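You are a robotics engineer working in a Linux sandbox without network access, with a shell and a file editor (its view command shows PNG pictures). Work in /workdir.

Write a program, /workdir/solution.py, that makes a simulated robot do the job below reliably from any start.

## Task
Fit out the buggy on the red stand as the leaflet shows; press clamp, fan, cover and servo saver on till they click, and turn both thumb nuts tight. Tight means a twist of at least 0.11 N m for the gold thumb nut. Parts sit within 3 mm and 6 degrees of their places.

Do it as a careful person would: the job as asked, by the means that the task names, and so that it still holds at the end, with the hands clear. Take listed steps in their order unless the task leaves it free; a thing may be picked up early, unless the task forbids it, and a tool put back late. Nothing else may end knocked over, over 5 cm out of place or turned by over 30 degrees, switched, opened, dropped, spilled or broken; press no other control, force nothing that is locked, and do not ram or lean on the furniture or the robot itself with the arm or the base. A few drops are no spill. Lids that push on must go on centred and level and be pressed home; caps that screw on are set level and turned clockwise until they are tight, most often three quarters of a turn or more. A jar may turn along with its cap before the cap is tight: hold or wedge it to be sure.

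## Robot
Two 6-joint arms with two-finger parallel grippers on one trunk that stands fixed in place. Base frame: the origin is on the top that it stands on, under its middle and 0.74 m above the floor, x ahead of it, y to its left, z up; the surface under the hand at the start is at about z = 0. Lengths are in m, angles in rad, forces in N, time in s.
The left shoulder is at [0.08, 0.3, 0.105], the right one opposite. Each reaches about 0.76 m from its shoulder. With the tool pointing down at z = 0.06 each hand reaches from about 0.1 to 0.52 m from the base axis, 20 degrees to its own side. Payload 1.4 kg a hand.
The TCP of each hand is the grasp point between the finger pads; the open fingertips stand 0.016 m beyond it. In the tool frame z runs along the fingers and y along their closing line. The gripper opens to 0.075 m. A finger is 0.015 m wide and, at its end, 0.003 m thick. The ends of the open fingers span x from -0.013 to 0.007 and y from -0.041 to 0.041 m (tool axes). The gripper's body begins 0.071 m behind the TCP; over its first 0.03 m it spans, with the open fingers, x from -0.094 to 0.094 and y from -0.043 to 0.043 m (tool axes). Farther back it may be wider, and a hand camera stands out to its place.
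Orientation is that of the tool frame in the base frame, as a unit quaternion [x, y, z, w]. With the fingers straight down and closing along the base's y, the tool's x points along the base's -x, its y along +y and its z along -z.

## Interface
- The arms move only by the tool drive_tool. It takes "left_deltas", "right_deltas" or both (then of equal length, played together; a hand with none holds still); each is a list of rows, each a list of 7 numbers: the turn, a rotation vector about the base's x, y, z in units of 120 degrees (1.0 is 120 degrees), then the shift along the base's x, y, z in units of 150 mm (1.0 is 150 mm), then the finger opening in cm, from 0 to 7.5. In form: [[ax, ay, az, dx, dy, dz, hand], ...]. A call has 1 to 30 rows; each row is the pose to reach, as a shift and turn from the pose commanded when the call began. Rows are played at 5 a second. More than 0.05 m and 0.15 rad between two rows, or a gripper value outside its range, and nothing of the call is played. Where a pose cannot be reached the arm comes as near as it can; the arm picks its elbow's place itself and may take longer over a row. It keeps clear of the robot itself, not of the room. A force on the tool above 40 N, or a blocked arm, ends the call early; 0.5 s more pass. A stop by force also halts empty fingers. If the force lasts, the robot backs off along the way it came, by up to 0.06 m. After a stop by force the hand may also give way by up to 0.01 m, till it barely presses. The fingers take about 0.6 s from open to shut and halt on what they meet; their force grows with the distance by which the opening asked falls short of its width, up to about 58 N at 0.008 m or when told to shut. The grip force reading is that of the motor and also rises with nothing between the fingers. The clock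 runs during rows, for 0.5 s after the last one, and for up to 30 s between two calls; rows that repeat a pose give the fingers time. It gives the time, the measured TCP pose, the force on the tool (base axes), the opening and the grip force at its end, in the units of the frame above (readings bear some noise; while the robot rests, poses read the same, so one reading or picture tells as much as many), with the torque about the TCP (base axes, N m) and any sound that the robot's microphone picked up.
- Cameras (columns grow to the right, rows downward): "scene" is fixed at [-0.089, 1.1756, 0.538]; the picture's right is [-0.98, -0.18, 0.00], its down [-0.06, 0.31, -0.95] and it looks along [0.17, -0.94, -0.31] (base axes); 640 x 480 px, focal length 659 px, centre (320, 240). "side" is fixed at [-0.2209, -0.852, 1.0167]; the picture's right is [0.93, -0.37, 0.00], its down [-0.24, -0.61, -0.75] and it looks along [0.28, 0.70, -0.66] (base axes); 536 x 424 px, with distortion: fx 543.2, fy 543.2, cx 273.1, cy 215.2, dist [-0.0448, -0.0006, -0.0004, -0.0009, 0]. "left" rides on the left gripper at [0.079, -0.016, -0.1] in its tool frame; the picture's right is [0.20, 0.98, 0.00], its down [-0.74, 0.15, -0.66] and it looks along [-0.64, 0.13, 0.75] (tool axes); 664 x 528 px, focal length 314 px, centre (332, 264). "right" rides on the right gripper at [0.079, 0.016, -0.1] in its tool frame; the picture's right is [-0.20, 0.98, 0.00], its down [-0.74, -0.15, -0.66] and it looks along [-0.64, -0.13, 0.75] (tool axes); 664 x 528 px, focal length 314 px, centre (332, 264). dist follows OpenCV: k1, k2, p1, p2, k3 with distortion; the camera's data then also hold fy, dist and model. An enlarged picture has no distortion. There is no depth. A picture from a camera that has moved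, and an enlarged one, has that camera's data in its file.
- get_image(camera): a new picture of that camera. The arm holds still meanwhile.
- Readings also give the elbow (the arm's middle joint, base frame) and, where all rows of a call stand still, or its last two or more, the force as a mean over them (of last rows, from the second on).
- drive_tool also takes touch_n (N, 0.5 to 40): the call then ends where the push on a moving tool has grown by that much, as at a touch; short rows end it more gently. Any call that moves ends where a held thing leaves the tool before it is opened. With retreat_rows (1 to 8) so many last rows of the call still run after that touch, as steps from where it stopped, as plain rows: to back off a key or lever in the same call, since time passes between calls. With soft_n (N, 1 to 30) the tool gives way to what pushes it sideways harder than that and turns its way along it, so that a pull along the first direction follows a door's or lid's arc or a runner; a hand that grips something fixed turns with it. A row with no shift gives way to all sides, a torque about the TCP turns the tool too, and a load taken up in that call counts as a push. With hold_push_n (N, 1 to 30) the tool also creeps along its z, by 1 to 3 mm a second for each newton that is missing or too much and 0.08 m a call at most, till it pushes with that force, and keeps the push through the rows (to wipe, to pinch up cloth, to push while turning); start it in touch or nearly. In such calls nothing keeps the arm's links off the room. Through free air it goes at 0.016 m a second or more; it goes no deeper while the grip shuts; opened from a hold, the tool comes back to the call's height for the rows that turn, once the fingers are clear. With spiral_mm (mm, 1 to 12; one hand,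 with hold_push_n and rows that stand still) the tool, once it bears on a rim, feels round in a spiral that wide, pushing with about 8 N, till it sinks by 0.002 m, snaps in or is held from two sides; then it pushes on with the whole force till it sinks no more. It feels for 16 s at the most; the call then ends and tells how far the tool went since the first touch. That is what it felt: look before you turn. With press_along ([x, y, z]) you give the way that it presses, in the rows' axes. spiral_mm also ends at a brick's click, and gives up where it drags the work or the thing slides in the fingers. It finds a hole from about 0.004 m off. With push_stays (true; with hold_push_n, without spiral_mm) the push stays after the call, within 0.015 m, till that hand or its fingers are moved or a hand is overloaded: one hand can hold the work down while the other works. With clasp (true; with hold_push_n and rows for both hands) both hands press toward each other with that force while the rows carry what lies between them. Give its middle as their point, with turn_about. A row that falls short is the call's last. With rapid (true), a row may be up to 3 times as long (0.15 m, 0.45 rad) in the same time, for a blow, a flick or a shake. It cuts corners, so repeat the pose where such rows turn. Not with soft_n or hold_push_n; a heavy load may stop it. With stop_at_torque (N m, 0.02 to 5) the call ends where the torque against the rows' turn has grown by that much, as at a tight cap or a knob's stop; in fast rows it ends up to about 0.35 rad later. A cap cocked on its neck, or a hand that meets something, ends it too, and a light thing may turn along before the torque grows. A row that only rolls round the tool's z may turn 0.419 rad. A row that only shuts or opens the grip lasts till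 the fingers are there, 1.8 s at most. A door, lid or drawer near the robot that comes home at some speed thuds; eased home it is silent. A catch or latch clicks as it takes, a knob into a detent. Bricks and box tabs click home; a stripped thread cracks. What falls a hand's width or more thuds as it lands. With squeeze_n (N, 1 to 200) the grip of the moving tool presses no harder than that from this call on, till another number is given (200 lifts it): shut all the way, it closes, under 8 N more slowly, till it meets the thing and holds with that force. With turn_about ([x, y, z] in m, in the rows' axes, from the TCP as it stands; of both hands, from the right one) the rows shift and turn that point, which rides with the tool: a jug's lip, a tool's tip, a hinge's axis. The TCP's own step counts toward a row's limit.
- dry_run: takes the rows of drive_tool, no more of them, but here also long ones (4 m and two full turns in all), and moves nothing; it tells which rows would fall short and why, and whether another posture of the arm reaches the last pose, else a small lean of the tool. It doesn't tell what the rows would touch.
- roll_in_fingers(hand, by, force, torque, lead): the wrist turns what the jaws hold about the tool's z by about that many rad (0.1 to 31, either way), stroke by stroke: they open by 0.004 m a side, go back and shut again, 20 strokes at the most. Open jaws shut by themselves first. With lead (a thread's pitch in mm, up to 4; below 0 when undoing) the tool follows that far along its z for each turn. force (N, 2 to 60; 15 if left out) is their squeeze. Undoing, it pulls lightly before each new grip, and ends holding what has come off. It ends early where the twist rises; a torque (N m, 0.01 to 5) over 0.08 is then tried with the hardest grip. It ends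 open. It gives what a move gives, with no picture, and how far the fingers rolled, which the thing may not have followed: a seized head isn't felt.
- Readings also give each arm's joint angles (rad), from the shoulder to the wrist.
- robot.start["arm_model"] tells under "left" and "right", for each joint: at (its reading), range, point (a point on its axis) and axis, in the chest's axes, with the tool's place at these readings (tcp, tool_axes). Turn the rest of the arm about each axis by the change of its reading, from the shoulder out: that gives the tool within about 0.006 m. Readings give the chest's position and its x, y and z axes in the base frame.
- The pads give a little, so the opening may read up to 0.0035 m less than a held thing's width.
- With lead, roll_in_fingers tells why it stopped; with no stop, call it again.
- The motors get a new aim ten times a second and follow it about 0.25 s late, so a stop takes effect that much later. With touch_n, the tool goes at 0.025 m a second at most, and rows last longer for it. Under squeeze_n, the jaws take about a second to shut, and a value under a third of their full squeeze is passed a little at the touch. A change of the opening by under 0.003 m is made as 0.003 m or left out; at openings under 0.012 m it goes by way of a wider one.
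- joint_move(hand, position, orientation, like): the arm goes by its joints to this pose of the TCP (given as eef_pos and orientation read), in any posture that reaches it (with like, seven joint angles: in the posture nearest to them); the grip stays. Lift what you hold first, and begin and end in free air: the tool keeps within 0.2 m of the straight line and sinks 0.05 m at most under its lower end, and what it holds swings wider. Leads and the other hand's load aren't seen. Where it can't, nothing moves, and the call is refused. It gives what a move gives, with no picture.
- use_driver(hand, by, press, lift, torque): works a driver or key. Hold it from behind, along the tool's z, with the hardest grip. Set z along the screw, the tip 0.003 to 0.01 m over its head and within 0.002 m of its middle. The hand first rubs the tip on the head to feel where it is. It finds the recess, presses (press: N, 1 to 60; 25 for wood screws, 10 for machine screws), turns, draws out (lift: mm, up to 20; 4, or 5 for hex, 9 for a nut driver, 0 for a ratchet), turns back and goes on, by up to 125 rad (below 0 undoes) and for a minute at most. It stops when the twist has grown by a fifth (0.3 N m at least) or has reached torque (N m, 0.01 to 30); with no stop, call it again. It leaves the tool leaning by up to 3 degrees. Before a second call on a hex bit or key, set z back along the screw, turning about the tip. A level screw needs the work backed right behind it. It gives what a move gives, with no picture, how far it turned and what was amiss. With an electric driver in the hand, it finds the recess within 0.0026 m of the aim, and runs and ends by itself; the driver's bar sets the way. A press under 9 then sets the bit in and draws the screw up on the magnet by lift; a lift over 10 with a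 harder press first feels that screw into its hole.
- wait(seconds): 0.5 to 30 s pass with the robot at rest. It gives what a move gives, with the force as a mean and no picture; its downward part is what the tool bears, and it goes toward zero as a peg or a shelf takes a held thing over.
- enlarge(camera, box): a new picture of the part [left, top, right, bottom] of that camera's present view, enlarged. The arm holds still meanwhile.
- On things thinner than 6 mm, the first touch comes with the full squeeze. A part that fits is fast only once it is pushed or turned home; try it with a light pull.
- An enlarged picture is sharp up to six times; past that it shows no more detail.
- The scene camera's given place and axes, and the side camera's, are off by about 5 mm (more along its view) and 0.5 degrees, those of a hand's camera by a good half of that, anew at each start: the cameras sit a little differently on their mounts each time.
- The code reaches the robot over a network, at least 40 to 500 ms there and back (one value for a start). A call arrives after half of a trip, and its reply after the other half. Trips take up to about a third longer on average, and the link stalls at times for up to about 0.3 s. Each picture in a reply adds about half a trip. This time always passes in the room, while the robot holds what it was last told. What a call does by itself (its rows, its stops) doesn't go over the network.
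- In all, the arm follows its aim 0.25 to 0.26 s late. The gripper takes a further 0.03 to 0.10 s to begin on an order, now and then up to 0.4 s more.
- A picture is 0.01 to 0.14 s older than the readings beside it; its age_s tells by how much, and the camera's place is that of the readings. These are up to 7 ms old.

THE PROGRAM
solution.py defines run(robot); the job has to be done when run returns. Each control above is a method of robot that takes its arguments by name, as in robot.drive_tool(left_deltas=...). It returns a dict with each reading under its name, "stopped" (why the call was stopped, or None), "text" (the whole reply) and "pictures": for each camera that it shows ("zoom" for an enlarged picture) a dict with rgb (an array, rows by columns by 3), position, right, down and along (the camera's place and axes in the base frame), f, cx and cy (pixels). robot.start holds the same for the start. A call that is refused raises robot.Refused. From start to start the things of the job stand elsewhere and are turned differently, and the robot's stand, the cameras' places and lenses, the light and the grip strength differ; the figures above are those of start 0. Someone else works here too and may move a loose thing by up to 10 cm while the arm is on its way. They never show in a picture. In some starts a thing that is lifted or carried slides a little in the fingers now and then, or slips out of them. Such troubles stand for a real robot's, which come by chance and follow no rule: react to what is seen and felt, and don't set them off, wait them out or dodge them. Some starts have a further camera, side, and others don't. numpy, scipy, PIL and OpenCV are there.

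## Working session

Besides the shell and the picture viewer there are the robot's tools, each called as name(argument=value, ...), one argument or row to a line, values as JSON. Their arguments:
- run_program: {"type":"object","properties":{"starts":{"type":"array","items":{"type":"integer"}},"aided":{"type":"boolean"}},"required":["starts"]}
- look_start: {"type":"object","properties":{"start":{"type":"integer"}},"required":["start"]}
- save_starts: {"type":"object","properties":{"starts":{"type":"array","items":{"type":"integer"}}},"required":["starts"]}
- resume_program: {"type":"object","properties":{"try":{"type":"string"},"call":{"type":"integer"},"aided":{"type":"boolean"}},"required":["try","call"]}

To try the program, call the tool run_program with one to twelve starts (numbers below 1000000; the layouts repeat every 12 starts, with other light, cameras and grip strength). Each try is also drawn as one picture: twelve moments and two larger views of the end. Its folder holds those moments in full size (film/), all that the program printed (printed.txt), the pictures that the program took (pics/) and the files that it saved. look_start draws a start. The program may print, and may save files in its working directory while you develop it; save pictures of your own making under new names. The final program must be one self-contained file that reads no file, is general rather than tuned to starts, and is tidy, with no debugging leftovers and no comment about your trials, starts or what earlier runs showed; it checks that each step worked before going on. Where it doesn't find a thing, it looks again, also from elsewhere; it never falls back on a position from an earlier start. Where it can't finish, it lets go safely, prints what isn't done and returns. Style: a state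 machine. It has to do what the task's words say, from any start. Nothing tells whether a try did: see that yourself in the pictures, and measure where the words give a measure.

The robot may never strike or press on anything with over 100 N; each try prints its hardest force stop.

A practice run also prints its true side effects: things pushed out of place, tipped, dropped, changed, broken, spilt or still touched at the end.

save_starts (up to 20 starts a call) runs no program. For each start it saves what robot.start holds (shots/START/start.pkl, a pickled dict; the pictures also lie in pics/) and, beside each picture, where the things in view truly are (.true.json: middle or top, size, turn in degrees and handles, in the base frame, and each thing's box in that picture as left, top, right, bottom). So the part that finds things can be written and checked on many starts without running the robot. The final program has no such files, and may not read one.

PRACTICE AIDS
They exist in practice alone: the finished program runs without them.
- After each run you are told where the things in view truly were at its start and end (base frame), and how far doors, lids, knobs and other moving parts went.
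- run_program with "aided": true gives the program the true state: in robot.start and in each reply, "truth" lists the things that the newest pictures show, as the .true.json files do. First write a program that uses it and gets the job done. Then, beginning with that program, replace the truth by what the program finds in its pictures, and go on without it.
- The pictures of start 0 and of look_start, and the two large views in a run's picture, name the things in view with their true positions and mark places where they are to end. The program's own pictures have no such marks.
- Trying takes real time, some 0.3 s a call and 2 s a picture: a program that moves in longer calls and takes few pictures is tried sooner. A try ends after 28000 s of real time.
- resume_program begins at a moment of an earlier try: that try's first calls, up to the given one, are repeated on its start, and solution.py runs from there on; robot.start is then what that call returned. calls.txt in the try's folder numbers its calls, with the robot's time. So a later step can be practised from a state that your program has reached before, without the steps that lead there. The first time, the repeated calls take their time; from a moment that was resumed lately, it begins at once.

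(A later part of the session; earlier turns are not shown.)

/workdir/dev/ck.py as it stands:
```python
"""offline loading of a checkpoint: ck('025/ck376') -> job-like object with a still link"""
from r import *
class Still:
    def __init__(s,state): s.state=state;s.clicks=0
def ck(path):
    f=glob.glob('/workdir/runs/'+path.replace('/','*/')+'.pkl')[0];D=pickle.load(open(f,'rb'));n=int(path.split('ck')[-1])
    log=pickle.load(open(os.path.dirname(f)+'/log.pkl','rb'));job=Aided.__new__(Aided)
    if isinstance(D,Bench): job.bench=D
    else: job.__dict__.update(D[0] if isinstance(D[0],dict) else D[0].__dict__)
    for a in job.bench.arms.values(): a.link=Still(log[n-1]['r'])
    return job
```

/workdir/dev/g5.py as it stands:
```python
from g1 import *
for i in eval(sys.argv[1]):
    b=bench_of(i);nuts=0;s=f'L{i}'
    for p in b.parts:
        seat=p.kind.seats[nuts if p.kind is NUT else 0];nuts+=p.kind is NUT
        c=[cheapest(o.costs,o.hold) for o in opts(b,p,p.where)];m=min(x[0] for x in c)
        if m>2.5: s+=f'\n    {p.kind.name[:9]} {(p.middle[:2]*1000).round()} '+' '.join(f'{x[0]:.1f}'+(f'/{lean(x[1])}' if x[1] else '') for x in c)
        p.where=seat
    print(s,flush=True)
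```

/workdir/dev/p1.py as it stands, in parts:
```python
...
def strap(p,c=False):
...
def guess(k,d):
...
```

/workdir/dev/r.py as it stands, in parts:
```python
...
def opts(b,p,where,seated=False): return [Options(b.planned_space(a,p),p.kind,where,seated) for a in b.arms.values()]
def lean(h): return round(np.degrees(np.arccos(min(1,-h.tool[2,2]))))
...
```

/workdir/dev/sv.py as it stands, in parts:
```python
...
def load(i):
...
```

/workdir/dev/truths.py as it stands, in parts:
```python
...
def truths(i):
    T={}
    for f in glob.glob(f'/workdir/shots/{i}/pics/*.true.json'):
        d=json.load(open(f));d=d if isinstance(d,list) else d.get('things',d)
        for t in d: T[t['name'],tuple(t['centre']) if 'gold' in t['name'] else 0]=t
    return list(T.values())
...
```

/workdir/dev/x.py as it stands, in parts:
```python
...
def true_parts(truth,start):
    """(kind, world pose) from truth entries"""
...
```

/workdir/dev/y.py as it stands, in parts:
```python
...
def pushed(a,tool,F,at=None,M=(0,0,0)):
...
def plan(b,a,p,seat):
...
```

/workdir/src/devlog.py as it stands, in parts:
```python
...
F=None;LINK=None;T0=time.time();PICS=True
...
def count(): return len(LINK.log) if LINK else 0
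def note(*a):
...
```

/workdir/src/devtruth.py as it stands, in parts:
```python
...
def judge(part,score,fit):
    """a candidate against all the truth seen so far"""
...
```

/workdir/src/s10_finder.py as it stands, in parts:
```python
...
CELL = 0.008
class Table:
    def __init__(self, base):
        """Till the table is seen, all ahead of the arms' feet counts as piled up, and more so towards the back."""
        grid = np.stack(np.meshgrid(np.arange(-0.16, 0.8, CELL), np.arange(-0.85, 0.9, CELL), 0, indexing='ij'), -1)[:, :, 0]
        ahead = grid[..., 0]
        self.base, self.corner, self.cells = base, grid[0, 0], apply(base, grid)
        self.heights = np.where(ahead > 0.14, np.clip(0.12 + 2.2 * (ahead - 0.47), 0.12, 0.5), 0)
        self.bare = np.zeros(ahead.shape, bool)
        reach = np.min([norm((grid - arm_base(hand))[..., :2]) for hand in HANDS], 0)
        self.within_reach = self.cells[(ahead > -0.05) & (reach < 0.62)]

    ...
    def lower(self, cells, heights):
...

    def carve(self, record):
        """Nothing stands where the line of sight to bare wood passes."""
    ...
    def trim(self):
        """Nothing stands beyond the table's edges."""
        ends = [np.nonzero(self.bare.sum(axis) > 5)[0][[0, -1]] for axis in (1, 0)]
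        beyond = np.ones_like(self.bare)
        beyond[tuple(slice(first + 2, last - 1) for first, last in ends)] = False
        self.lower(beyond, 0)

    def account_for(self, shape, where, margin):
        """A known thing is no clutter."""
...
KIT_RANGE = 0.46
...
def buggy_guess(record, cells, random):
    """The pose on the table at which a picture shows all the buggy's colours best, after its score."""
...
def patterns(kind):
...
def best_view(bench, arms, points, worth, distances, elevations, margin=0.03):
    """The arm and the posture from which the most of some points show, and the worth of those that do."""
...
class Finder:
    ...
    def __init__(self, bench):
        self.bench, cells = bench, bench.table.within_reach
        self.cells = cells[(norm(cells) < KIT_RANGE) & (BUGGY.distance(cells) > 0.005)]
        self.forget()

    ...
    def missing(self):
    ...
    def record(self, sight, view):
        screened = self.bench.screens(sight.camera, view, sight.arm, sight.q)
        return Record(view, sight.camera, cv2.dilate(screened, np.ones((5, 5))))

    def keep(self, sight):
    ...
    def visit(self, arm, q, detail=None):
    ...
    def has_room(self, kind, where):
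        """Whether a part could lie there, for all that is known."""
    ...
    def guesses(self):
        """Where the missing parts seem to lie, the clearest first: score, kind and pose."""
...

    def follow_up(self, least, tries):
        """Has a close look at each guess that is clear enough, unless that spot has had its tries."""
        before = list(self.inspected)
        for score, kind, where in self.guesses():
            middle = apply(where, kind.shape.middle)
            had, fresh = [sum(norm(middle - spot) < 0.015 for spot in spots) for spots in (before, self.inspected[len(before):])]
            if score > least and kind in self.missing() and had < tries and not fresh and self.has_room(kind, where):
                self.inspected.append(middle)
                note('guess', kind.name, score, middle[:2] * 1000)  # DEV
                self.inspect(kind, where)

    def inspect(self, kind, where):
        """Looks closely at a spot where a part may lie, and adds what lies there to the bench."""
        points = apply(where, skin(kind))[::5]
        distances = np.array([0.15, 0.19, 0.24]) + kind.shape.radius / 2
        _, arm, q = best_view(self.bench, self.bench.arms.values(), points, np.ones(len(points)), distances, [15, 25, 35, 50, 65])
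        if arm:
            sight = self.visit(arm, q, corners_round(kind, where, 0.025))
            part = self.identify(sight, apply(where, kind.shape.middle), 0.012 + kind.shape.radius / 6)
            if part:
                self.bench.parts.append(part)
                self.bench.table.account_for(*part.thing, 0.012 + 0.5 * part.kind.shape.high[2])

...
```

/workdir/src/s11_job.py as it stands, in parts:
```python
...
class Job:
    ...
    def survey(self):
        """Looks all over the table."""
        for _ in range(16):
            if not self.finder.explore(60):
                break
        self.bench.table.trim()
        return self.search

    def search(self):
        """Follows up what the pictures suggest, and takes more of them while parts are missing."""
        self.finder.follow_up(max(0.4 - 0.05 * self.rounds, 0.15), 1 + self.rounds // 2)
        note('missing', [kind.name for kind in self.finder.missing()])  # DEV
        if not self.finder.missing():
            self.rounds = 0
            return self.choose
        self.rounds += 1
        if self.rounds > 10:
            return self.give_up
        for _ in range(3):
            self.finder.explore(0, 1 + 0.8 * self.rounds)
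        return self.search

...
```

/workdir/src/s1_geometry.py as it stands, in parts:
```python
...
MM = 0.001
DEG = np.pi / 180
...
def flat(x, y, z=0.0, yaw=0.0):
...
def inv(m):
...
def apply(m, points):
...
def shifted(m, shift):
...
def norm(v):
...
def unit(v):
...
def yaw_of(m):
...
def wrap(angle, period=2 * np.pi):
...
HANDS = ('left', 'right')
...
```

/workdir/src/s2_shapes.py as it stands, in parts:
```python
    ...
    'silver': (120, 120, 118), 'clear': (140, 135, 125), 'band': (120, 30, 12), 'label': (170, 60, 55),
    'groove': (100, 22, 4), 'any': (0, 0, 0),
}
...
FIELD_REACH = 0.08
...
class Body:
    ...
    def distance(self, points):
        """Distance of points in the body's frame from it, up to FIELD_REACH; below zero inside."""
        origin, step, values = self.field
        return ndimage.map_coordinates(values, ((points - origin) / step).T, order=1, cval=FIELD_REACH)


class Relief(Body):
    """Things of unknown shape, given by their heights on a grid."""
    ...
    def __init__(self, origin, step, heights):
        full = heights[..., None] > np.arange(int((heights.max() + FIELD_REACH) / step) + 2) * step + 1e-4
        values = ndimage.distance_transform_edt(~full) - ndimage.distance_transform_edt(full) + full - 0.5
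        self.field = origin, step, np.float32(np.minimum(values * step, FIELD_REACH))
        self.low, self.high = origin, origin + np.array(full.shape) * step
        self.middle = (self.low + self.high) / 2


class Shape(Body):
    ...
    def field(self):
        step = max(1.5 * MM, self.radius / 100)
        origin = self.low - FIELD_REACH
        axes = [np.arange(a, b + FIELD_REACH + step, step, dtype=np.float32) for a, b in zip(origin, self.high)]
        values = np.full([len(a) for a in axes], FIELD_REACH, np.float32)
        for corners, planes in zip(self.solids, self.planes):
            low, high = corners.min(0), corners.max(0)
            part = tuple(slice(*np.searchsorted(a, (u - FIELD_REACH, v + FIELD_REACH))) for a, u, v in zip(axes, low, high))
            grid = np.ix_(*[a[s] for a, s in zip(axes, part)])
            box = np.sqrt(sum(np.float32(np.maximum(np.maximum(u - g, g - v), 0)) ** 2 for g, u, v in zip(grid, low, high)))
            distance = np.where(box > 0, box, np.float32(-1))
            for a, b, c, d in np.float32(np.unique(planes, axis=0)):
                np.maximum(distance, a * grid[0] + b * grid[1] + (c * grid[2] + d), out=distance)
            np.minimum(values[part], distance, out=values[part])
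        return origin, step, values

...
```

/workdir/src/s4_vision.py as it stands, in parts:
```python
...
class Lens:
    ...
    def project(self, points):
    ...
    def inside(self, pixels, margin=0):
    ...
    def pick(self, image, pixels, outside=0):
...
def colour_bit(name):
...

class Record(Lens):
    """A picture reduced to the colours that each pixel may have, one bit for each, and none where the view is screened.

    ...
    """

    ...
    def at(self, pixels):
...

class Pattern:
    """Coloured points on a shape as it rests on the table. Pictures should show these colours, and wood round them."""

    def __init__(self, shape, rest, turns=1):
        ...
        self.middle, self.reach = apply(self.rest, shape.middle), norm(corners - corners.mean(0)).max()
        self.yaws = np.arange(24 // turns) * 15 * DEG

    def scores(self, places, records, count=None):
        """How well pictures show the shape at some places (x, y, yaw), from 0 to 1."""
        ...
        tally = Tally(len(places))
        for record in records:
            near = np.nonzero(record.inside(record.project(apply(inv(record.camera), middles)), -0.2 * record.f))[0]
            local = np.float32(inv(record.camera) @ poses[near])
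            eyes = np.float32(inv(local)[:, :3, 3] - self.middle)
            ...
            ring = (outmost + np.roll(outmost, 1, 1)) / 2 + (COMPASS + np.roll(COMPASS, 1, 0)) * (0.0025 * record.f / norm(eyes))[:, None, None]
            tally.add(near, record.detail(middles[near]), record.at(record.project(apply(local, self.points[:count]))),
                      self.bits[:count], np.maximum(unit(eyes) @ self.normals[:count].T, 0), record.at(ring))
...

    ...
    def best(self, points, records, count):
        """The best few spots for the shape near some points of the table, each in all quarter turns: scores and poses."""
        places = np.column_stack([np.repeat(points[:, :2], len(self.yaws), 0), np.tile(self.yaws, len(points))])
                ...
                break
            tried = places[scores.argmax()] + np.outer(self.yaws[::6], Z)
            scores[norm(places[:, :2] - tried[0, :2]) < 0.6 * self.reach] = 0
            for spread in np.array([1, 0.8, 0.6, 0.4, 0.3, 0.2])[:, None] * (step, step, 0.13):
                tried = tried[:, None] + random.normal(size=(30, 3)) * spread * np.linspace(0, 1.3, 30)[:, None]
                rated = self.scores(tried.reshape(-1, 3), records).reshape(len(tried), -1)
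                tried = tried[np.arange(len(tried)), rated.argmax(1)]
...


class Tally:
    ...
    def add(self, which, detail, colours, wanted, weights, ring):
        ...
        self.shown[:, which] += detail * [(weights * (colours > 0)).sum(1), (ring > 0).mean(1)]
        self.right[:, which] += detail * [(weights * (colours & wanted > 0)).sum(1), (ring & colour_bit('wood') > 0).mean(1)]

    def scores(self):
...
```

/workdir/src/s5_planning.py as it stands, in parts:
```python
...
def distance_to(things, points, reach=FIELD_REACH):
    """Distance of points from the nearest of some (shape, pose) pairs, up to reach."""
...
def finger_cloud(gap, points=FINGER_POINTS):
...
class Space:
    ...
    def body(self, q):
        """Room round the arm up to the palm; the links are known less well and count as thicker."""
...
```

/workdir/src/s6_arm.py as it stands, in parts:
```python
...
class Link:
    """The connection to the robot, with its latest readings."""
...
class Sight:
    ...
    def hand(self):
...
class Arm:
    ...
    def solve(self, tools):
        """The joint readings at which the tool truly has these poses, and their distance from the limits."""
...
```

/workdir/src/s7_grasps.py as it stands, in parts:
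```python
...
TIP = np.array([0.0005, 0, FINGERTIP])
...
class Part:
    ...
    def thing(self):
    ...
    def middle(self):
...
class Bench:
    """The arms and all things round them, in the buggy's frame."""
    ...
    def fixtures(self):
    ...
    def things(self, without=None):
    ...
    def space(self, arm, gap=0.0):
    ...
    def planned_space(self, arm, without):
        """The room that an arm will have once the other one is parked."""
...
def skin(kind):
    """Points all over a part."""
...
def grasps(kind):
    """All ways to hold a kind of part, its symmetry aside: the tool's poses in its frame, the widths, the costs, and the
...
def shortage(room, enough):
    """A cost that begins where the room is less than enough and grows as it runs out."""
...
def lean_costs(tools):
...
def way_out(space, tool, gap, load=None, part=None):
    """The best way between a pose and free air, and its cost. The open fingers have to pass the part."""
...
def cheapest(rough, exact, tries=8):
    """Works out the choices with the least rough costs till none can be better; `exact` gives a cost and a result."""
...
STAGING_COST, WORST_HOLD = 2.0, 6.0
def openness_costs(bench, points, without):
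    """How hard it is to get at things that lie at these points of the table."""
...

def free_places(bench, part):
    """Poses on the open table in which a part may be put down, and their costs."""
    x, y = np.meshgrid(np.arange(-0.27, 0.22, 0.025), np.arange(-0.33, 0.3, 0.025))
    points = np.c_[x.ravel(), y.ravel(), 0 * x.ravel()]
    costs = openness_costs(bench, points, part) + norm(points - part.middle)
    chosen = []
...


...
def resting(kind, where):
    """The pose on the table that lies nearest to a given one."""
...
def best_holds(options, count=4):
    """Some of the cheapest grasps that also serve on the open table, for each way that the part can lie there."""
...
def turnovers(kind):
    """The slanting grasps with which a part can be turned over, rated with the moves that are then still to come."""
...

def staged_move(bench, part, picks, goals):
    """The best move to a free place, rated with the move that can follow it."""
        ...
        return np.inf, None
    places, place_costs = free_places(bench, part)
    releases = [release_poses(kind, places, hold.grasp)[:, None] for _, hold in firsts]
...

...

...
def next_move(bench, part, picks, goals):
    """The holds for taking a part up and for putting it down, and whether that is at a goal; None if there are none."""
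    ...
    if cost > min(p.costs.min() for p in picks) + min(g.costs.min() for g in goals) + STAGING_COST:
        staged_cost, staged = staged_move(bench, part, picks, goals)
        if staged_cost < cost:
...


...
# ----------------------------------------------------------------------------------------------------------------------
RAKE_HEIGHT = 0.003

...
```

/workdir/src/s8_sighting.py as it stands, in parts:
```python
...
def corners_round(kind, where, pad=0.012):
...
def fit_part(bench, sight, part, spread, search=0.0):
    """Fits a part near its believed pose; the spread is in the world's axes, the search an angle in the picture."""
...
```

View /workdir/pics/a.png

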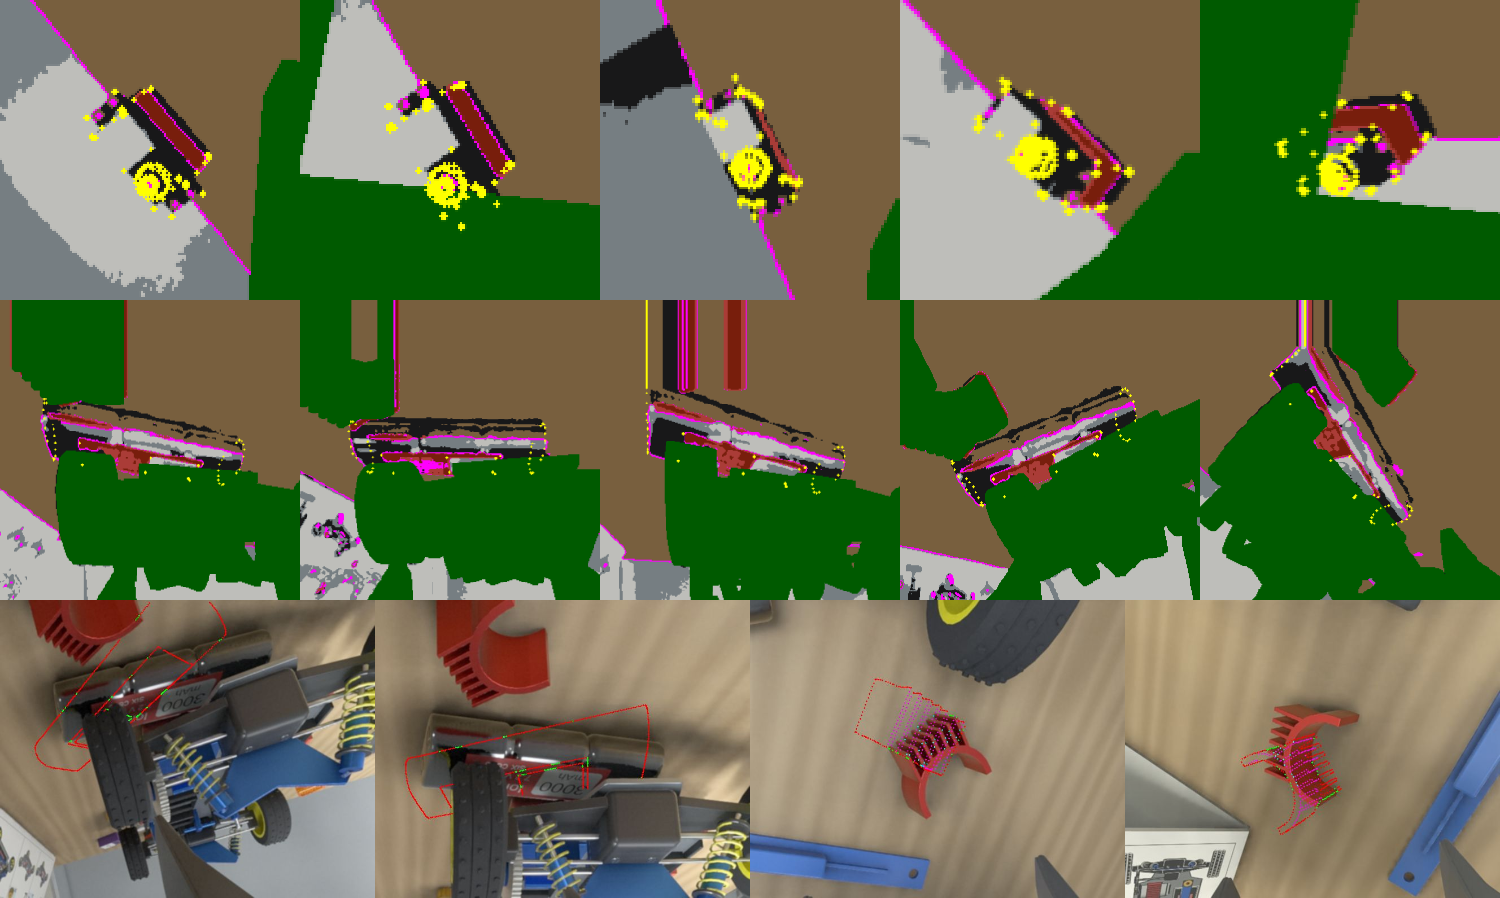

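```bash
cd /workdir; python - <<'E'
p='src/s2_shapes.py';s=open(p).read()
s=s.replace('''        origin, step, values = self.field
        return ndimage.map_coordinates(values, ((points - origin) / step).T, order=1, cval=FIELD_REACH)
''','''        origin, step, values = self.field
        near = ndimage.map_coordinates(values, ((points - origin) / step).T, order=1, mode='nearest')
        box = norm(np.maximum(np.maximum(self.low - points, points - self.high), 0))
        return np.where(box > near.clip(0), np.minimum(box, FIELD_REACH), near)
''')
s=s.replace('''        step = max(1.5 * MM, self.radius / 100)
        origin = self.low - FIELD_REACH
        axes = [np.arange(a, b + FIELD_REACH + step, step, dtype=np.float32) for a, b in zip(origin, self.high)]
''','''        step, pad = max(1.5 * MM, self.radius / 100), np.clip(0.4 * self.radius, 0.021, FIELD_REACH)
        origin = self.low - pad
        axes = [np.arange(a, b + pad + step, step, dtype=np.float32) for a, b in zip(origin, self.high)]
''')
s=s.replace('''        values = ndimage.distance_transform_edt(~full) - ndimage.distance_transform_edt(full) + full - 0.5
        self.field = origin, step, np.float32(np.minimum(values * step, FIELD_REACH))
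''','''        values = np.float32(ndimage.distance_transform_edt(~full)) - np.float32(0.5)
        self.field = origin, step, np.minimum(values * np.float32(step), FIELD_REACH)
''')
open(p,'w').write(s)

p='src/s4_vision.py';s=open(p).read()
s=s.replace("self.yaws = np.arange(24 // turns) * 15 * DEG","self.yaws = np.arange(24 // turns if rest[2, 2] > 0.9 else 24) * 15 * DEG")
s=s.replace('''        """The best few spots for the shape near some points of the table, each in all quarter turns: scores and poses."""''',
'''        """The best few spots for the shape near some points of the table, each in several turns: scores and poses."""''')
s=s.replace('''            tried = places[scores.argmax()] + np.outer(self.yaws[::6], Z)
            scores[norm(places[:, :2] - tried[0, :2]) < 0.6 * self.reach] = 0
''','''            near = norm(places[:, :2] - places[scores.argmax(), :2]) < 0.6 * self.reach
            sectors = np.rint(wrap(places[:, 2] - places[scores.argmax(), 2]) / (60 * DEG)) % 6
            tried = places[[np.argmax((scores + 1) * near * (sectors == sector)) for sector in np.unique(sectors)]]
            scores[near] = 0
''')
open(p,'w').write(s)

p='src/s10_finder.py';s=open(p).read()
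s=s.replace('''        self.bare = np.zeros(ahead.shape, bool)
''','''        self.bare, self.beyond = np.zeros((2,) + ahead.shape, bool)
''')
s=s.replace('''        beyond = np.ones_like(self.bare)
        beyond[tuple(slice(first + 2, last - 1) for first, last in ends)] = False
        self.lower(beyond, 0)
''','''        self.beyond[:] = True
        self.beyond[tuple(slice(first + 2, last - 1) for first, last in ends)] = False
        self.lower(self.beyond, 0)

    def backdrop(self, record):
        """What shows beyond the table's edges is as good a background for a part as the wood."""
        pixels = np.stack(np.meshgrid(*[np.arange(0, size, 4) + 1.5 for size in record.size]), -1)
        eye = inv(self.base) @ record.camera
        rays = record.rays(pixels) @ eye[:3, :3].T
        index = (eye[:3, 3] + rays * eye[2, 3] / np.maximum(-rays[..., 2:], 0.01) - self.corner)[..., :2] / CELL
        off = ndimage.map_coordinates(np.uint8(self.beyond), np.moveaxis(index, -1, 0), order=0, mode='nearest')
        off = cv2.resize(off, record.size.tolist(), interpolation=cv2.INTER_NEAREST)
        record.colours = record.colours | off * (record.colours > 0) * np.int32(colour_bit('backdrop'))
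''')
s=s.replace('''        return Record(view, sight.camera, cv2.dilate(screened, np.ones((5, 5))))
''','''        record = Record(view, sight.camera, cv2.dilate(screened, np.ones((5, 5))))
        self.bench.table.backdrop(record)
        return record

    def trim(self):
        self.bench.table.trim()
        for record in self.records:
            self.bench.table.backdrop(record)
''')
s=s.replace("    def follow_up(self, least, tries):","    def follow_up(self, least, tries, proof):").replace("                self.inspect(kind, where)\n","                self.inspect(kind, where, proof)\n")
a=s.index("    def inspect(self")
s=s[:a]+'''    def inspect(self, kind, where, proof):
        """Looks closely at a spot where a part may lie, and adds what lies there to the bench if that is clear enough."""
        points = apply(where, skin(kind))[::5]
        distances = np.array([0.15, 0.19, 0.24]) + kind.shape.radius / 2
        _, arm, q = best_view(self.bench, self.bench.arms.values(), points, np.ones(len(points)), distances, [15, 25, 35, 50, 65])
        if arm:
            score, part = self.identify(self.visit(arm, q, corners_round(kind, where, 0.025)), Part(kind, where))
            note('identified', score, part and part.kind.name)  # DEV
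            if score > proof:
                self.bench.parts.append(part)
                self.bench.table.account_for(*part.thing, 0.012 + 0.5 * part.kind.shape.high[2])

    def identify(self, sight, guess):
        """The missing part that a close view shows best near a guess, after its score."""
        records = [self.record(sight, sight.views[-1])]
        near = self.cells[norm(self.cells - guess.middle * (1, 1, 0)) < 0.012 + guess.kind.shape.radius / 6]
        found = sorted([(score, kind, where) for kind in self.missing() for pattern in patterns(kind)
                        for score, where in pattern.best(near, records, 1) if self.has_room(kind, where)], key=lambda f: -f[0])
        found = [f for f in found[:6] if f[0] > max(0.2, 0.7 * found[0][0])]
        pattern = max(patterns(guess.kind), key=lambda pattern: pattern.rest[2, :3] @ guess.where[2, :3])
        place = np.r_[guess.middle[:2], yaw_of(guess.where @ inv(pattern.rest))]
        best = 0, None
        for score, kind, where in found + [(pattern.scores(place[None], records)[0], guess.kind, guess.where)]:
            part = Part(kind, where)
            if np.sqrt(score) > best[0]:
                fit = fit_part(self.bench, sight, part, [0.004, 0.004, 0.001, 0.006, 0.006, 0.15], 0.015)
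                part.where = resting(kind, sight.camera @ fit.where)
                judge(part, score, fit)  # DEV
                best = max(best, (np.sqrt(score) * fit.score * min(1, fit.points / 60), part), key=lambda choice: choice[0])
        return best
'''
s=s.replace("self.cells = cells[(norm(cells) < KIT_RANGE)","self.cells = cells[(norm(cells) < KIT_RANGE)")
open(p,'w').write(s)
p='src/s4_vision.py';s=open(p).read()
s=s.replace("(ring & colour_bit('wood') > 0).mean(1)]","(ring & GROUND > 0).mean(1)]").replace('''class Record(Lens):''','''GROUND = colour_bit('wood') | colour_bit('backdrop')


class Record(Lens):''')
open(p,'w').write(s)
p='src/s2_shapes.py';s=open(p).read()
s=s.replace("'groove': (100, 22, 4), 'any': (0, 0, 0),","'groove': (100, 22, 4), 'any': (0, 0, 0), 'backdrop': (90, 95, 100),")
open(p,'w').write(s)
p='src/s11_job.py';s=open(p).read()
s=s.replace("self.bench.table.trim()","self.finder.trim()").replace("self.finder.follow_up(max(0.4 - 0.05 * self.rounds, 0.15), 1 + self.rounds // 2)","self.finder.follow_up(max(0.35 - 0.04 * self.rounds, 0.15), 1 + self.rounds // 2, max(0.36 - 0.04 * self.rounds, 0.18))")
open(p,'w').write(s)
E
cat > /tmp/t.py <<'E'
import sys;sys.path[:0]=['/workdir/dev']
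import resource;m=lambda t:print(t,resource.getrusage(0).ru_maxrss//1024)
from ck import *
m('import')
job=ck('034_start31/ck218');m('load');F=job.finder;T=job.bench.table;T.beyond=np.zeros_like(T.bare);F.trim();m('trim')
t=time.time();T.clutter;m('clutter');print(time.time()-t)
[k.shape.field for k in KIT];BUGGY.field;MAST.field;ARM_FOOT.field;[x[0].field for x in KEEP_OUT];m('fields')
t=time.time();print([(round(s,2),(w[:2,3]*1000).round()) for s,k,w in F.guesses()[:4]],time.time()-t);m('guesses')
T.heights[:]=.3;T.carve(F.records[3]);m('carve')
buggy_guess(F.records[0],T.within_reach,job.bench.random);m('buggy')
E
python /tmp/t.py
```

```text
import 90
load 190
trim 192
clutter 283
0.42656564712524414
fields 406
[(np.float64(0.51), array([132., 320.])), (np.float64(0.48), array([133., 319.])), (np.float64(0.46), array([135., 322.])), (np.float64(0.41), array([122., 330.]))] 11.998885154724121
guesses 406
carve 406
buggy 406
```

```bash
cd /workdir; python - <<'E'
p='src/s2_shapes.py';s=open(p).read()
s=s.replace("step, pad = max(1.5 * MM, self.radius / 100), np.clip(0.4 * self.radius, 0.021, FIELD_REACH)","step = max(1.5 * MM, self.radius / 100) if self.exact else 4 * MM\n        pad = np.clip(0.4 * self.radius, 0.021, FIELD_REACH)")
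open(p,'w').write(s)
p='src/s4_vision.py';s=open(p).read()
s=s.replace('''            scores[near] = 0
''','''            scores[near] = 0
            points = self.points[:20] + tried[0] * (1, 1, 0)
            telling = sorted(records, key=lambda record: -record.shows(points))[:8]
''').replace("rated = self.scores(tried.reshape(-1, 3), records)","rated = self.scores(tried.reshape(-1, 3), telling)")
s=s.replace('''

class Pattern:''','''
    def shows(self, points):
        return self.detail(points) @ (self.at(self.project(apply(inv(self.camera), points))) > 0)


class Pattern:''')
s=s.replace('''        for record in records:
            near = np.nonzero(record.inside(record.project(apply(inv(record.camera), middles)), -0.2 * record.f))[0]
''','''        shown = np.array([record.detail(middles) * record.inside(record.project(apply(inv(record.camera), middles)), -0.2 * record.f)
                          for record in records])
        for record, detail in zip(records, shown):
            near = np.nonzero(detail > 0.12 * shown.max(0))[0]
''').replace("tally.add(near, record.detail(middles[near]),","tally.add(near, detail[near],")
open(p,'w').write(s)
E
python /tmp/t.py | tail -6
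cat > dev/g1.py <<'E'
"""offline benches: carved table of a run + true parts"""
from ck import *
import json
class Fake:
    def __init__(s,st): s.start=st
HID={0:(.254,-.083),6:(.329,-.023),9:(.285,-.163)}
def truth_of(i):
    T={}
    for f in glob.glob(f'/workdir/shots/{i}/pics/*.true.json'):
        for t in json.load(open(f))['things']:
            if 'size' in t: T[t['name'],tuple(t['centre'])]=t
    return list(T.values())
CK={0:'24/ck165',1:'37/ck113',2:'28/ck168',3:'30/ck121',4:'28/ck168',5:'29/ck298',6:'30/ck121',7:'31/ck218',8:'30/ck121',9:'28/ck168',10:'34/ck125',11:'35/ck139'}
def bench_of(i):
    f=f'/tmp/table{i}.pkl'
    if not os.path.exists(f): pickle.dump(ck('034_start'+CK[i]).bench.table,open(f,'wb'))
    st=pickle.load(open(f'/workdir/shots/{i}/start.pkl','rb'));L=Link(Fake(st));A={h:Arm(L,h) for h in HANDS}
    for a in A.values(): a.origin=inv(BB(i))
    b=Bench(A);b.buggy=[(BUGGY,np.eye(4))];b.table=pickle.load(open(f,'rb'))
    b.parts=[Part(k,w) for k,w in true_parts(truth_of(i),i)]
    if i in HID and sum(p.kind is NUT for p in b.parts)<2: b.parts.append(Part(NUT,inv(BB(i))@flat(*HID[i])))
    if i==2: b.parts.append(Part(COVER,inv(BB(i))@flat(.362,.132,0,-76*DEG)))
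    for p in b.parts: b.table.account_for(*p.thing,.012+.5*p.kind.shape.high[2])
    b.parts.sort(key=lambda p:KIT.index(p.kind));return b
def graspable(b,p): return min(cheapest(o.costs,o.hold)[0] for o in opts(b,p,p.where))
E
(python dev/g5.py "range(0,12,2)" > /tmp/a.txt &  python dev/g5.py "range(1,12,2)" > /tmp/b.txt; wait); cat /tmp/a.txt /tmp/b.txt | tr '\n' ' ' | sed 's/ L/\nL/g; s/    / |/g'
```

```text
0.36698365211486816
fields 284
[(np.float64(0.5), array([132., 320.])), (np.float64(0.48), array([134., 319.])), (np.float64(0.42), array([135., 322.])), (np.float64(0.41), array([124., 331.]))] 3.2887728214263916
guesses 284
carve 284
buggy 297
L0 | receiver [  5. 146.] inf inf | pack [-134. -129.] inf 4.0/0 | thumb nut [ -16. -128.] inf inf
L2 | speed con [100. 167.] 4.2/24 inf | fan [ 26. 144.] inf inf | cover [92. 87.] inf inf | pack [ -21. -167.] inf inf
L4 | speed con [-132.  168.] inf inf | pack [ -51. -181.] inf inf | thumb nut [-76. 122.] inf inf
L6 | motor [ 265. -239.] inf 2.6/32 | clamp [124. -91.] inf inf | thumb nut [-48. 106.] inf inf | thumb nut [   9. -118.] inf inf
L8 | motor [ 117. -157.] inf 13.8/39 | fan [-201.  138.] inf inf | servo sav [114. 132.] inf inf
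L10 | clamp [ 120. -196.] inf 4.1/42 | servo [-124.  189.] 13.1/42 inf
L1 | fan [108. 118.] inf inf | pack [-146. -103.] 5.7/0 16.5/24
L3 | clamp [ 286. -191.] inf inf | speed con [ 42. 118.] inf inf | fan [162. 134.] inf inf | pack [  28. -179.] inf 6.4/42
L5 | cover [-129.  133.] inf inf | pack [  48. -122.] inf inf | thumb nut [ -3. 128.] inf inf | thumb nut [ 99. 111.] inf inf
L7 | clamp [ 189. -106.] 5.9/30 inf | receiver [-103.   27.] inf inf | servo sav [  64. -116.] inf inf
L9 | clamp [ 126. -104.] inf inf | fan [162. 205.] 2.7/36 inf | servo sav [-131.  157.] inf inf
L11 | speed con [  40. -122.] inf inf | receiver [158. -20.] inf 4.3/30 | thumb nut [ 114. -132.] inf inf 
```

```bash
cd /workdir; python - <<'E'
p='src/s7_grasps.py';s=open(p).read()
a=s.index("RAKE_HEIGHT = ")
s=s[:a]+'''RAKE_HEIGHT, RAKE_GAP = 0.003, 0.006
RAKE_EDGES = [(yaw, (0.01 * np.cos(yaw), 0.089 - overlap), 0.002 / (overlap - 0.008) * 2.5)
              for yaw in (0, np.pi) for overlap in (0.04, 0.025, 0.013)] + [(-np.pi / 2, (0, 0.089), 1.5)]


def plight(bench, part, points):
    """How bad it is for a part to lie at these points: how far they are from the open table, and how open that is."""
    grid = table_grid(0.015)
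    return (openness_costs(bench, grid, part) + 60 * norm(points[:, None] - grid)).min(1)


def strokes(bench, part):
    """Poses of the strap at the start of a push, its shifts, and the costs; the best first."""
    obstacles = [thing for thing in bench.things(part) if thing[0] is not STRAP.shape]
    points, middle, rake = apply(part.where, skin(part.kind)), part.middle * (1, 1, 0), skin(STRAP)[::3]
    low = points[points[:, 2] < points[:, 2].min() + 0.012] - middle
    headings, lengths = np.arange(24) * 15 * DEG, np.array([0.025, 0.045, 0.07, 0.1, 0.13])
    ends = middle + rot(2, headings)[:, None, :, 0] * lengths[:, None]
    plights = plight(bench, part, np.vstack([middle, *ends]))
    squeeze, found = min(0.003, distance_to(obstacles, points, 0.02).min()) - 0.0012, []
    for heading, end_costs in zip(headings, plights[1:].reshape(24, -1)):
        way, local = rot(2, heading) @ X, low @ rot(2, heading)
        steps = np.arange(0.005, lengths[-1] + 0.011, 0.005)
        free = np.minimum.accumulate(distance_to(obstacles, points[::2] + steps[:, None, None] * way, 0.02).min(1))
        rolls = 4 * (way @ part.where[:3, 1]) ** 2 if part.kind is MOTOR else 0
        for yaw, at, way_cost in RAKE_EDGES:
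            start = flat(0, 0, RAKE_HEIGHT, yaw) @ flat(-at[0], -at[1])
            span = apply(start, STRAP.shape.corners)[:, 1]
            faced = local[(local[:, 1] > span.min() - 0.002) & (local[:, 1] < span.max() + 0.002)]
            rear = faced[:, 0].min()
            touch = faced[faced[:, 0] < rear + 0.004, 1]
            askew = max(touch.min(), -touch.max(), 0) / 0.015
            start = flat(*middle[:2], 0, heading) @ shifted(start, X * (rear - RAKE_GAP))
            swept = apply(start, rake) + np.r_[0, steps][::2, None, None] * way
            room = np.minimum.accumulate(distance_to(obstacles, swept, 0.02).min(1))
            for length, end_cost in zip(lengths, end_costs):
                k = int(length / 0.005)
                if end_cost < plights[0] - 0.5 and free[k] > squeeze:
                    cost = (end_cost + rolls + (way_cost + askew ** 2) * (0.5 + 10 * length) + 3 * length
                            + shortage(room[k // 2 + 1] - 0.002, 0.007) + 0.3 * shortage(free[k] + 0.002, 0.008))
                    found.append((start, way * (length + RAKE_GAP), cost))
    return sorted((stroke for stroke in found if np.isfinite(stroke[2])), key=lambda stroke: stroke[2])


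class Sweep:
    """A grasp of the strap for one stroke, with the loaded hand's ways to its start and from its end."""

    def __init__(self, space, index, where, shift, cost, pushed):
        self.arm, self.index, self.where, self.shift = space.arm, index, where, shift
        self.grasp, self.width = grasps(STRAP)[0][index], grasps(STRAP)[1][index]
        self.tool, load, things = where @ self.grasp, apply(inv(self.grasp), skin(STRAP)), space.things
        self.end, self.back = shifted(pushed.where, shift - unit(shift) * RAKE_GAP), shift - unit(shift) * 0.01
        space.things = things + [pushed.thing]
        self.cost, self.loaded_way = way_out(space, self.tool, self.width, load)
        space.things = things + [(pushed.kind.shape, self.end)]
        if self.loaded_way:
            out_cost, self.way_back = way_out(space, shifted(self.tool, self.back), self.width, load)
            self.cost += cost + out_cost
        space.things = things


class Sweeps(Options):
    """An arm's grasps of the strap for pushing a part."""

    def __init__(self, space, pushed, choices):
        space.things, space.gap = [thing for thing in space.things if thing[1] is not pushed.where], 0.012
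        self.space, self.kind, self.pushed, self.holds = space, STRAP, pushed, {}
        self.choices = [(start @ variant, shift, cost) for start, shift, cost in choices for variant in STRAP.alike]
        starts, shifts, costs = map(np.array, zip(*self.choices))
        tools, _, grasp_costs, _ = grasps(STRAP)
        usable = (apply(tools, TIP)[:, 2] < 0.006) & (np.rint(np.arccos(np.clip(-tools[:, 2, 2], -1, 1)) / (6 * DEG)) % 2 == 0)
        self.table = costs[:, None] + np.where(usable, 0.3 * (grasp_costs + lean_costs(tools)), np.inf)
        worst = np.zeros_like(self.table)
        for share in (0, 1, 0.5, 0.25, 0.75):
            for cells in np.array_split(np.argwhere(np.isfinite(self.table + worst)), 10):
                row, column = cells.T
                poses = shifted(starts[row], share * shifts[row]) @ tools[column]
                worst[row, column] = np.maximum(worst[row, column], self.hardships(poses) if len(row) else 0)
        self.table += worst
        self.costs = self.table.min(0)

    def hardships(self, tools):
        q, margin = self.space.arm.solve(tools)
        costs, fingers = shortage(margin - 0.03, 0.12), finger_cloud(0.012, FINGER_POINTS[::6])
        for room in (lambda use: distance_to(self.space.things + [self.pushed.thing], apply(tools[use], fingers), 0.02).min(-1),
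                     lambda use: self.space.body(q[use])):
            use = np.isfinite(costs)
            if use.any():
                costs[use] += shortage(room(use) - 0.003, 0.01)
        return costs

    def work_out(self, index, row):
        return Sweep(self.space, index, *self.choices[row][:2], self.table[row, index], self.pushed)


def rake_move(bench, part, strap, picks):
    """The next move with the strap on the way to pushing a part; None if there is none."""
    choices = strokes(bench, part)
    for some in (choices[:60], choices[60:200], choices[200:]):
        sweeps = [Sweeps(bench.planned_space(pick.space.arm, strap), part, some) for pick in picks] if some else []
        move = sweeps and next_move(bench, strap, picks, sweeps)
        if move:
            return move
    return None
'''
s=s.replace('''def free_places(bench, part):
    """Poses on the open table in which a part may be put down, and their costs."""
    x, y = np.meshgrid(np.arange(-0.27, 0.22, 0.025), np.arange(-0.33, 0.3, 0.025))
    points = np.c_[x.ravel(), y.ravel(), 0 * x.ravel()]
''','''def table_grid(step):
    x, y = np.meshgrid(np.arange(-0.3, 0.3, step), np.arange(-0.36, 0.36, step))
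    return np.c_[x.ravel(), y.ravel(), 0 * x.ravel()]


def free_places(bench, part):
    """Poses on the open table in which a part may be put down, and their costs."""
    points = table_grid(0.025)
''')
a=s.index("def staged_move");b=s.index("    places, place_costs = free_places")
s=s[:a]+'''def staged_move(bench, part, firsts, goals):
    """The best move to a free place with one of some (space, hold) pairs, rated with the move that can follow it."""
    kind = part.kind
    lasts = [(goal.space, hold) for goal in goals for hold in best_holds(goal) + turnovers(kind)]
    if not firsts or not lasts:
        return np.inf, None
'''+s[b:]
s=s.replace("staged_cost, staged = staged_move(bench, part, picks, goals)","staged_cost, staged = staged_move(bench, part, [(pick.space, hold) for pick in picks for hold in best_holds(pick)], goals)")
open(p,'w').write(s)
E
cat > dev/g6.py <<'E'
"""the whole plan offline, with raking"""
from g1 import *
def bring(b,p,plan):
    s=''
    for n in range(4):
        m=plan()
        if m is None: return s+' NO MOVE',None
        s+=f' [{m[0].arm.hand[0]} {m[0].cost:.1f}/{lean(m[0])}>{m[1].cost:.1f}/{lean(m[1])}'+(']' if m[2] else f' at {(m[1].where[:2,3]*1000).round()}]')
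        if m[2]: return s,m
        p.where=resting(p.kind,m[1].where)
    return s+' LOOP',None
def free(b,p,strap):
    for n in range(4):
        c=graspable(b,p)
        if c<WORST_HOLD: return True
        t=time.time();s,m=bring(b,strap,lambda:rake_move(b,p,strap,opts(b,strap,strap.where)))
        s=f'  rake {p.kind.name[:7]} {(p.middle[:2]*1000).round()} {c:.1f}'+s
        if not m: print(s,len(strokes(b,p)),f'{time.time()-t:.0f}s');return np.isfinite(c)
        p.where=m[1].end;d=staged_move(b,strap,[(b.planned_space(m[0].arm,strap),m[0])],opts(b,strap,STRAP.seats[0],True))[1]
        print(s,'by',(m[1].shift[:2]*1000).round(),'strap',d and (d[1].where[:2,3]*1000).round(),f'{time.time()-t:.0f}s',flush=True)
        if d: strap.where=d[1].where
if __name__=='__main__':
  for i in eval(sys.argv[1]):
    b=bench_of(i);nuts=0;print('layout',i);strap=next(p for p in b.parts if p.kind is STRAP)
    for p in b.parts:
        seat=p.kind.seats[nuts if p.kind is NUT else 0];nuts+=p.kind is NUT
        for x in ([x for x in b.parts if x.kind is NUT] if p is strap else [p]): free(b,x,strap)
        if len(sys.argv)>2:
            t=time.time();s,m=bring(b,p,lambda:next_move(b,p,opts(b,p,p.where),opts(b,p,seat,True)))
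            if not m or s.count('[')>3 or m[1].cost>6: print('  ',p.kind.name[:7],s,f'{time.time()-t:.0f}s',flush=True)
        p.where=seat
E
cat > dev/both.sh <<'E'
#!/bin/bash
# both.sh script evenlist oddlist [args]
cd /workdir; s=$1; a=$2; b=$3; shift 3
python dev/$s "$a" "$@" > /tmp/a.txt 2>&1 & python dev/$s "$b" "$@" > /tmp/b.txt 2>&1; wait; cat /tmp/a.txt /tmp/b.txt | sed -E 's/\[ +/[/g; s/\. +/ /g; s/\.\]/]/g' | cut -c1-170
E
chmod +x dev/both.sh; time dev/both.sh g6.py "range(0,12,2)" "range(1,12,2)"
```

```text
layout 0
  rake receive [5 146] inf NO MOVE 56 2s
  rake thumb n [-16 -128] inf [r 0.7/24>8.6/24] by [-131 -35] strap [-175 65] 27s
layout 2
  rake fan [26 144] inf [r 0.0/0>0.1/0 at [-150 40]] [l 0.8/12>10.2/12] by [27 15] strap [125 265] 24s
  rake fan [48 157] inf NO MOVE 47 2s
  rake cover [92 87] inf [l 0.7/24>6.6/24] by [-0 -31] strap [125 265] 12s
  rake cover [92 62] inf NO MOVE 8 2s
  rake pack [-21 -167] inf [l 0.0/0>0.5/0 at [-300 -160]] [r 0.2/12>6.7/12] by [-27 -16] strap [-300 -160] 38s
  rake pack [-43 -180] inf [r 1.8/24>4.6/24] by [13 -49] strap [-300 -160] 20s
layout 4
  rake speed c [-132 168] inf [r 0.0/0>0.0/0 at [-300 -185]] [l 0.8/24>6.6/24] by [8 -30] strap [-300 -185] 8s
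  rake speed c [-126 144] inf [l 2.4/36>16.5/36] by [-66 -38] strap [-300 -185] 8s
  rake pack [-51 -181] inf [r 0.8/12>5.9/12] by [16 -27] strap [-175 40] 22s
  rake thumb n [-76 122] inf [l 0.2/12>7.2/12] by [-31 0] strap [-175 40] 20s
layout 6
  rake clamp [124 -91] inf [r 0.0/0>3.5/0] by [-8 30] strap [-175 -60] 9s
  rake clamp [117 -67] inf NO MOVE 10 7s
  rake thumb n [-48 106] inf [l 0.2/12>7.1/12] by [-106 0] strap [-175 -60] 17s
  rake thumb n [9 -118] inf [r 1.4/24>10.1/24] by [136 0] strap [-175 -60] 18s
layout 8
  rake motor [117 -157] 13.8 [r 0.2/12>8.5/12] by [30 8] strap [-100 -235] 19s
  rake fan [-201 138] inf NO MOVE 13 1s
  rake servo s [114 132] inf [l 0.7/24>3.2/24] by [51 0] strap [-225 -210] 12s
  rake servo s [159 132] inf NO MOVE 0 1s
layout 10
  rake servo [-124 189] 13.1 [r 0.0/0>0.0/0 at [-225 -160]] [l 0.4/12>4.7/12] by [-38 -66] strap [-175 -110] 13s
layout 1
  rake fan [108 118] inf [l 0.0/0>0.0/0 at [-150 -285]] [l 1.4/24>7.5/24] by [22 -22] strap [-150 -285] 29s
  rake fan [126 100] inf NO MOVE 57 2s
layout 3
  rake clamp [286 -191] inf NO MOVE 33 1s
  rake speed c [42 118] inf [r 1.6/18>1.1/18 at [-175 -110]] [l 0.6/12>9.9/12] by [31 0] strap [-175 -110] 27s
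  rake speed c [67 118] inf [l 0.0/0>8.3/0] by [8 -30] strap [-175 -110] 17s
  rake speed c [73 94] inf [l 0.0/0>0.1/0 at [25 265]] [l 2.7/36>9.0/36] by [16 -27] strap [25 265] 18s
  rake speed c [86 72] inf [l 0.9/12>15.2/12] by [8 -30] strap [25 265] 13s
  rake fan [162 134] inf NO MOVE 0 1s
  rake pack [28 -179] 6.4 [l 0.0/0>0.0/0 at [-175 90]] [r 0.8/12>6.9/12] by [-49 -13] strap [-175 90] 49s
layout 5
  rake cover [-129 133] inf [l 0.2/12>5.1/12] by [13 49] strap [0 -260] 8s
  rake pack [48 -122] inf [r 1.4/24>8.5/24] by [73 20] strap [0 -260] 31s
  rake pack [116 -104] inf [l 0.0/0>0.0/0 at [0 -260]] [l 0.2/12>6.2/12] by [22 22] strap [0 -260] 23s
  rake pack [133 -86] inf [r 2.0/36>2.6/36] by [0 31] strap [0 -260] 8s
  rake pack [133 -61] inf [r 2.7/36>11.6/36] by [0 51] strap [0 -260] 11s
  rake thumb n [-3 128] inf [l 0.2/12>5.9/12] by [131 35] strap [0 -260] 12s
  rake thumb n [99 111] inf [l 0.7/0>6.8/0] by [30 8] strap [0 -260] 15s
  rake thumb n [123 117] inf [l 0.8/12>8.3/12] by [22 -22] strap [0 -260] 11s
  rake thumb n [141 100] inf NO MOVE 12 1s
  rake thumb n [141 100] inf NO MOVE 9 71s
layout 7
  rake receive [-103 27] inf [l 0.8/12>21.2/12] by [-27 15] strap [50 -260] 8s
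  rake servo s [64 -116] inf [l 0.0/0>7.7/0] by [102 -27] strap [50 -260] 18s
layout 9
  rake clamp [126 -104] inf [r 0.8/12>2.9/12] by [51 0] strap [-175 -185] 21s
  rake clamp [171 -104] 12.1 NO MOVE 0 1s
  rake servo s [-131 157] inf [l 0.7/0>3.1/0] by [-38 -66] strap [-225 -160] 5s
layout 11
  rake speed c [40 -122] inf [r 1.0/24>17.4/24] by [-136 0] strap [100 -285] 24s
  rake thumb n [114 -132] inf [r 0.7/0>4.3/0] by [31 0] strap [100 -285] 15s
real	8m33.958s
user	14m48.349s
sys	0m7.944s
```

```bash
cd /workdir
cat > dev/g7.py <<'E'
"""height maps of the carved tables, in the buggy's frame (x up the page is away from the robot)"""
from g1 import *
def draw(b,s=.8,extra=None):
    x,y=np.meshgrid(np.arange(.42,-.34,-.001/s),np.arange(.42,-.42,-.001/s),indexing='ij');P=np.stack([x,y,0*x],-1);T=b.table
    ix=np.moveaxis((apply(inv(T.base),P)-T.corner)[...,:2]/CELL,-1,0);H=ndimage.map_coordinates(T.heights,ix,order=0)
    im=cv2.applyColorMap(np.uint8(np.clip(H/.3,0,1)*255),cv2.COLORMAP_JET);im[H<.004]=255
    if extra is not None: im[H<.004]=extra(P[H<.004])
    def px(p): return np.int32(np.c_[(.42-p[:,1])*1000*s,(.42-p[:,0])*1000*s])
    for (sh,w),c in [(t,(90,90,90)) for t in b.fixtures()]+[(p.thing,(200,0,200)) for p in b.parts]:
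        for so in sh.solids: cv2.polylines(im,[cv2.convexHull(px(apply(w,so)))],True,c,1)
    return im
if __name__=='__main__':
    cv2.imwrite('/workdir/pics/a.png',np.hstack([draw(bench_of(i)) for i in eval(sys.argv[1])]))
E
python dev/g7.py "(1,5,6)"; python - <<'E'
import cv2,numpy as np
a=cv2.imread('/workdir/pics/a.png');b=[cv2.resize(cv2.imread(f'/workdir/shots/{i}/pics/000_scene.png')[100:420,40:600],(672,384)) for i in (1,5,6)]
b=np.hstack(b)[:,:a.shape[1]];cv2.imwrite('/workdir/pics/a.png',np.vstack([a[:,:b.shape[1]],b]))
E
```

```text
(no output)
```

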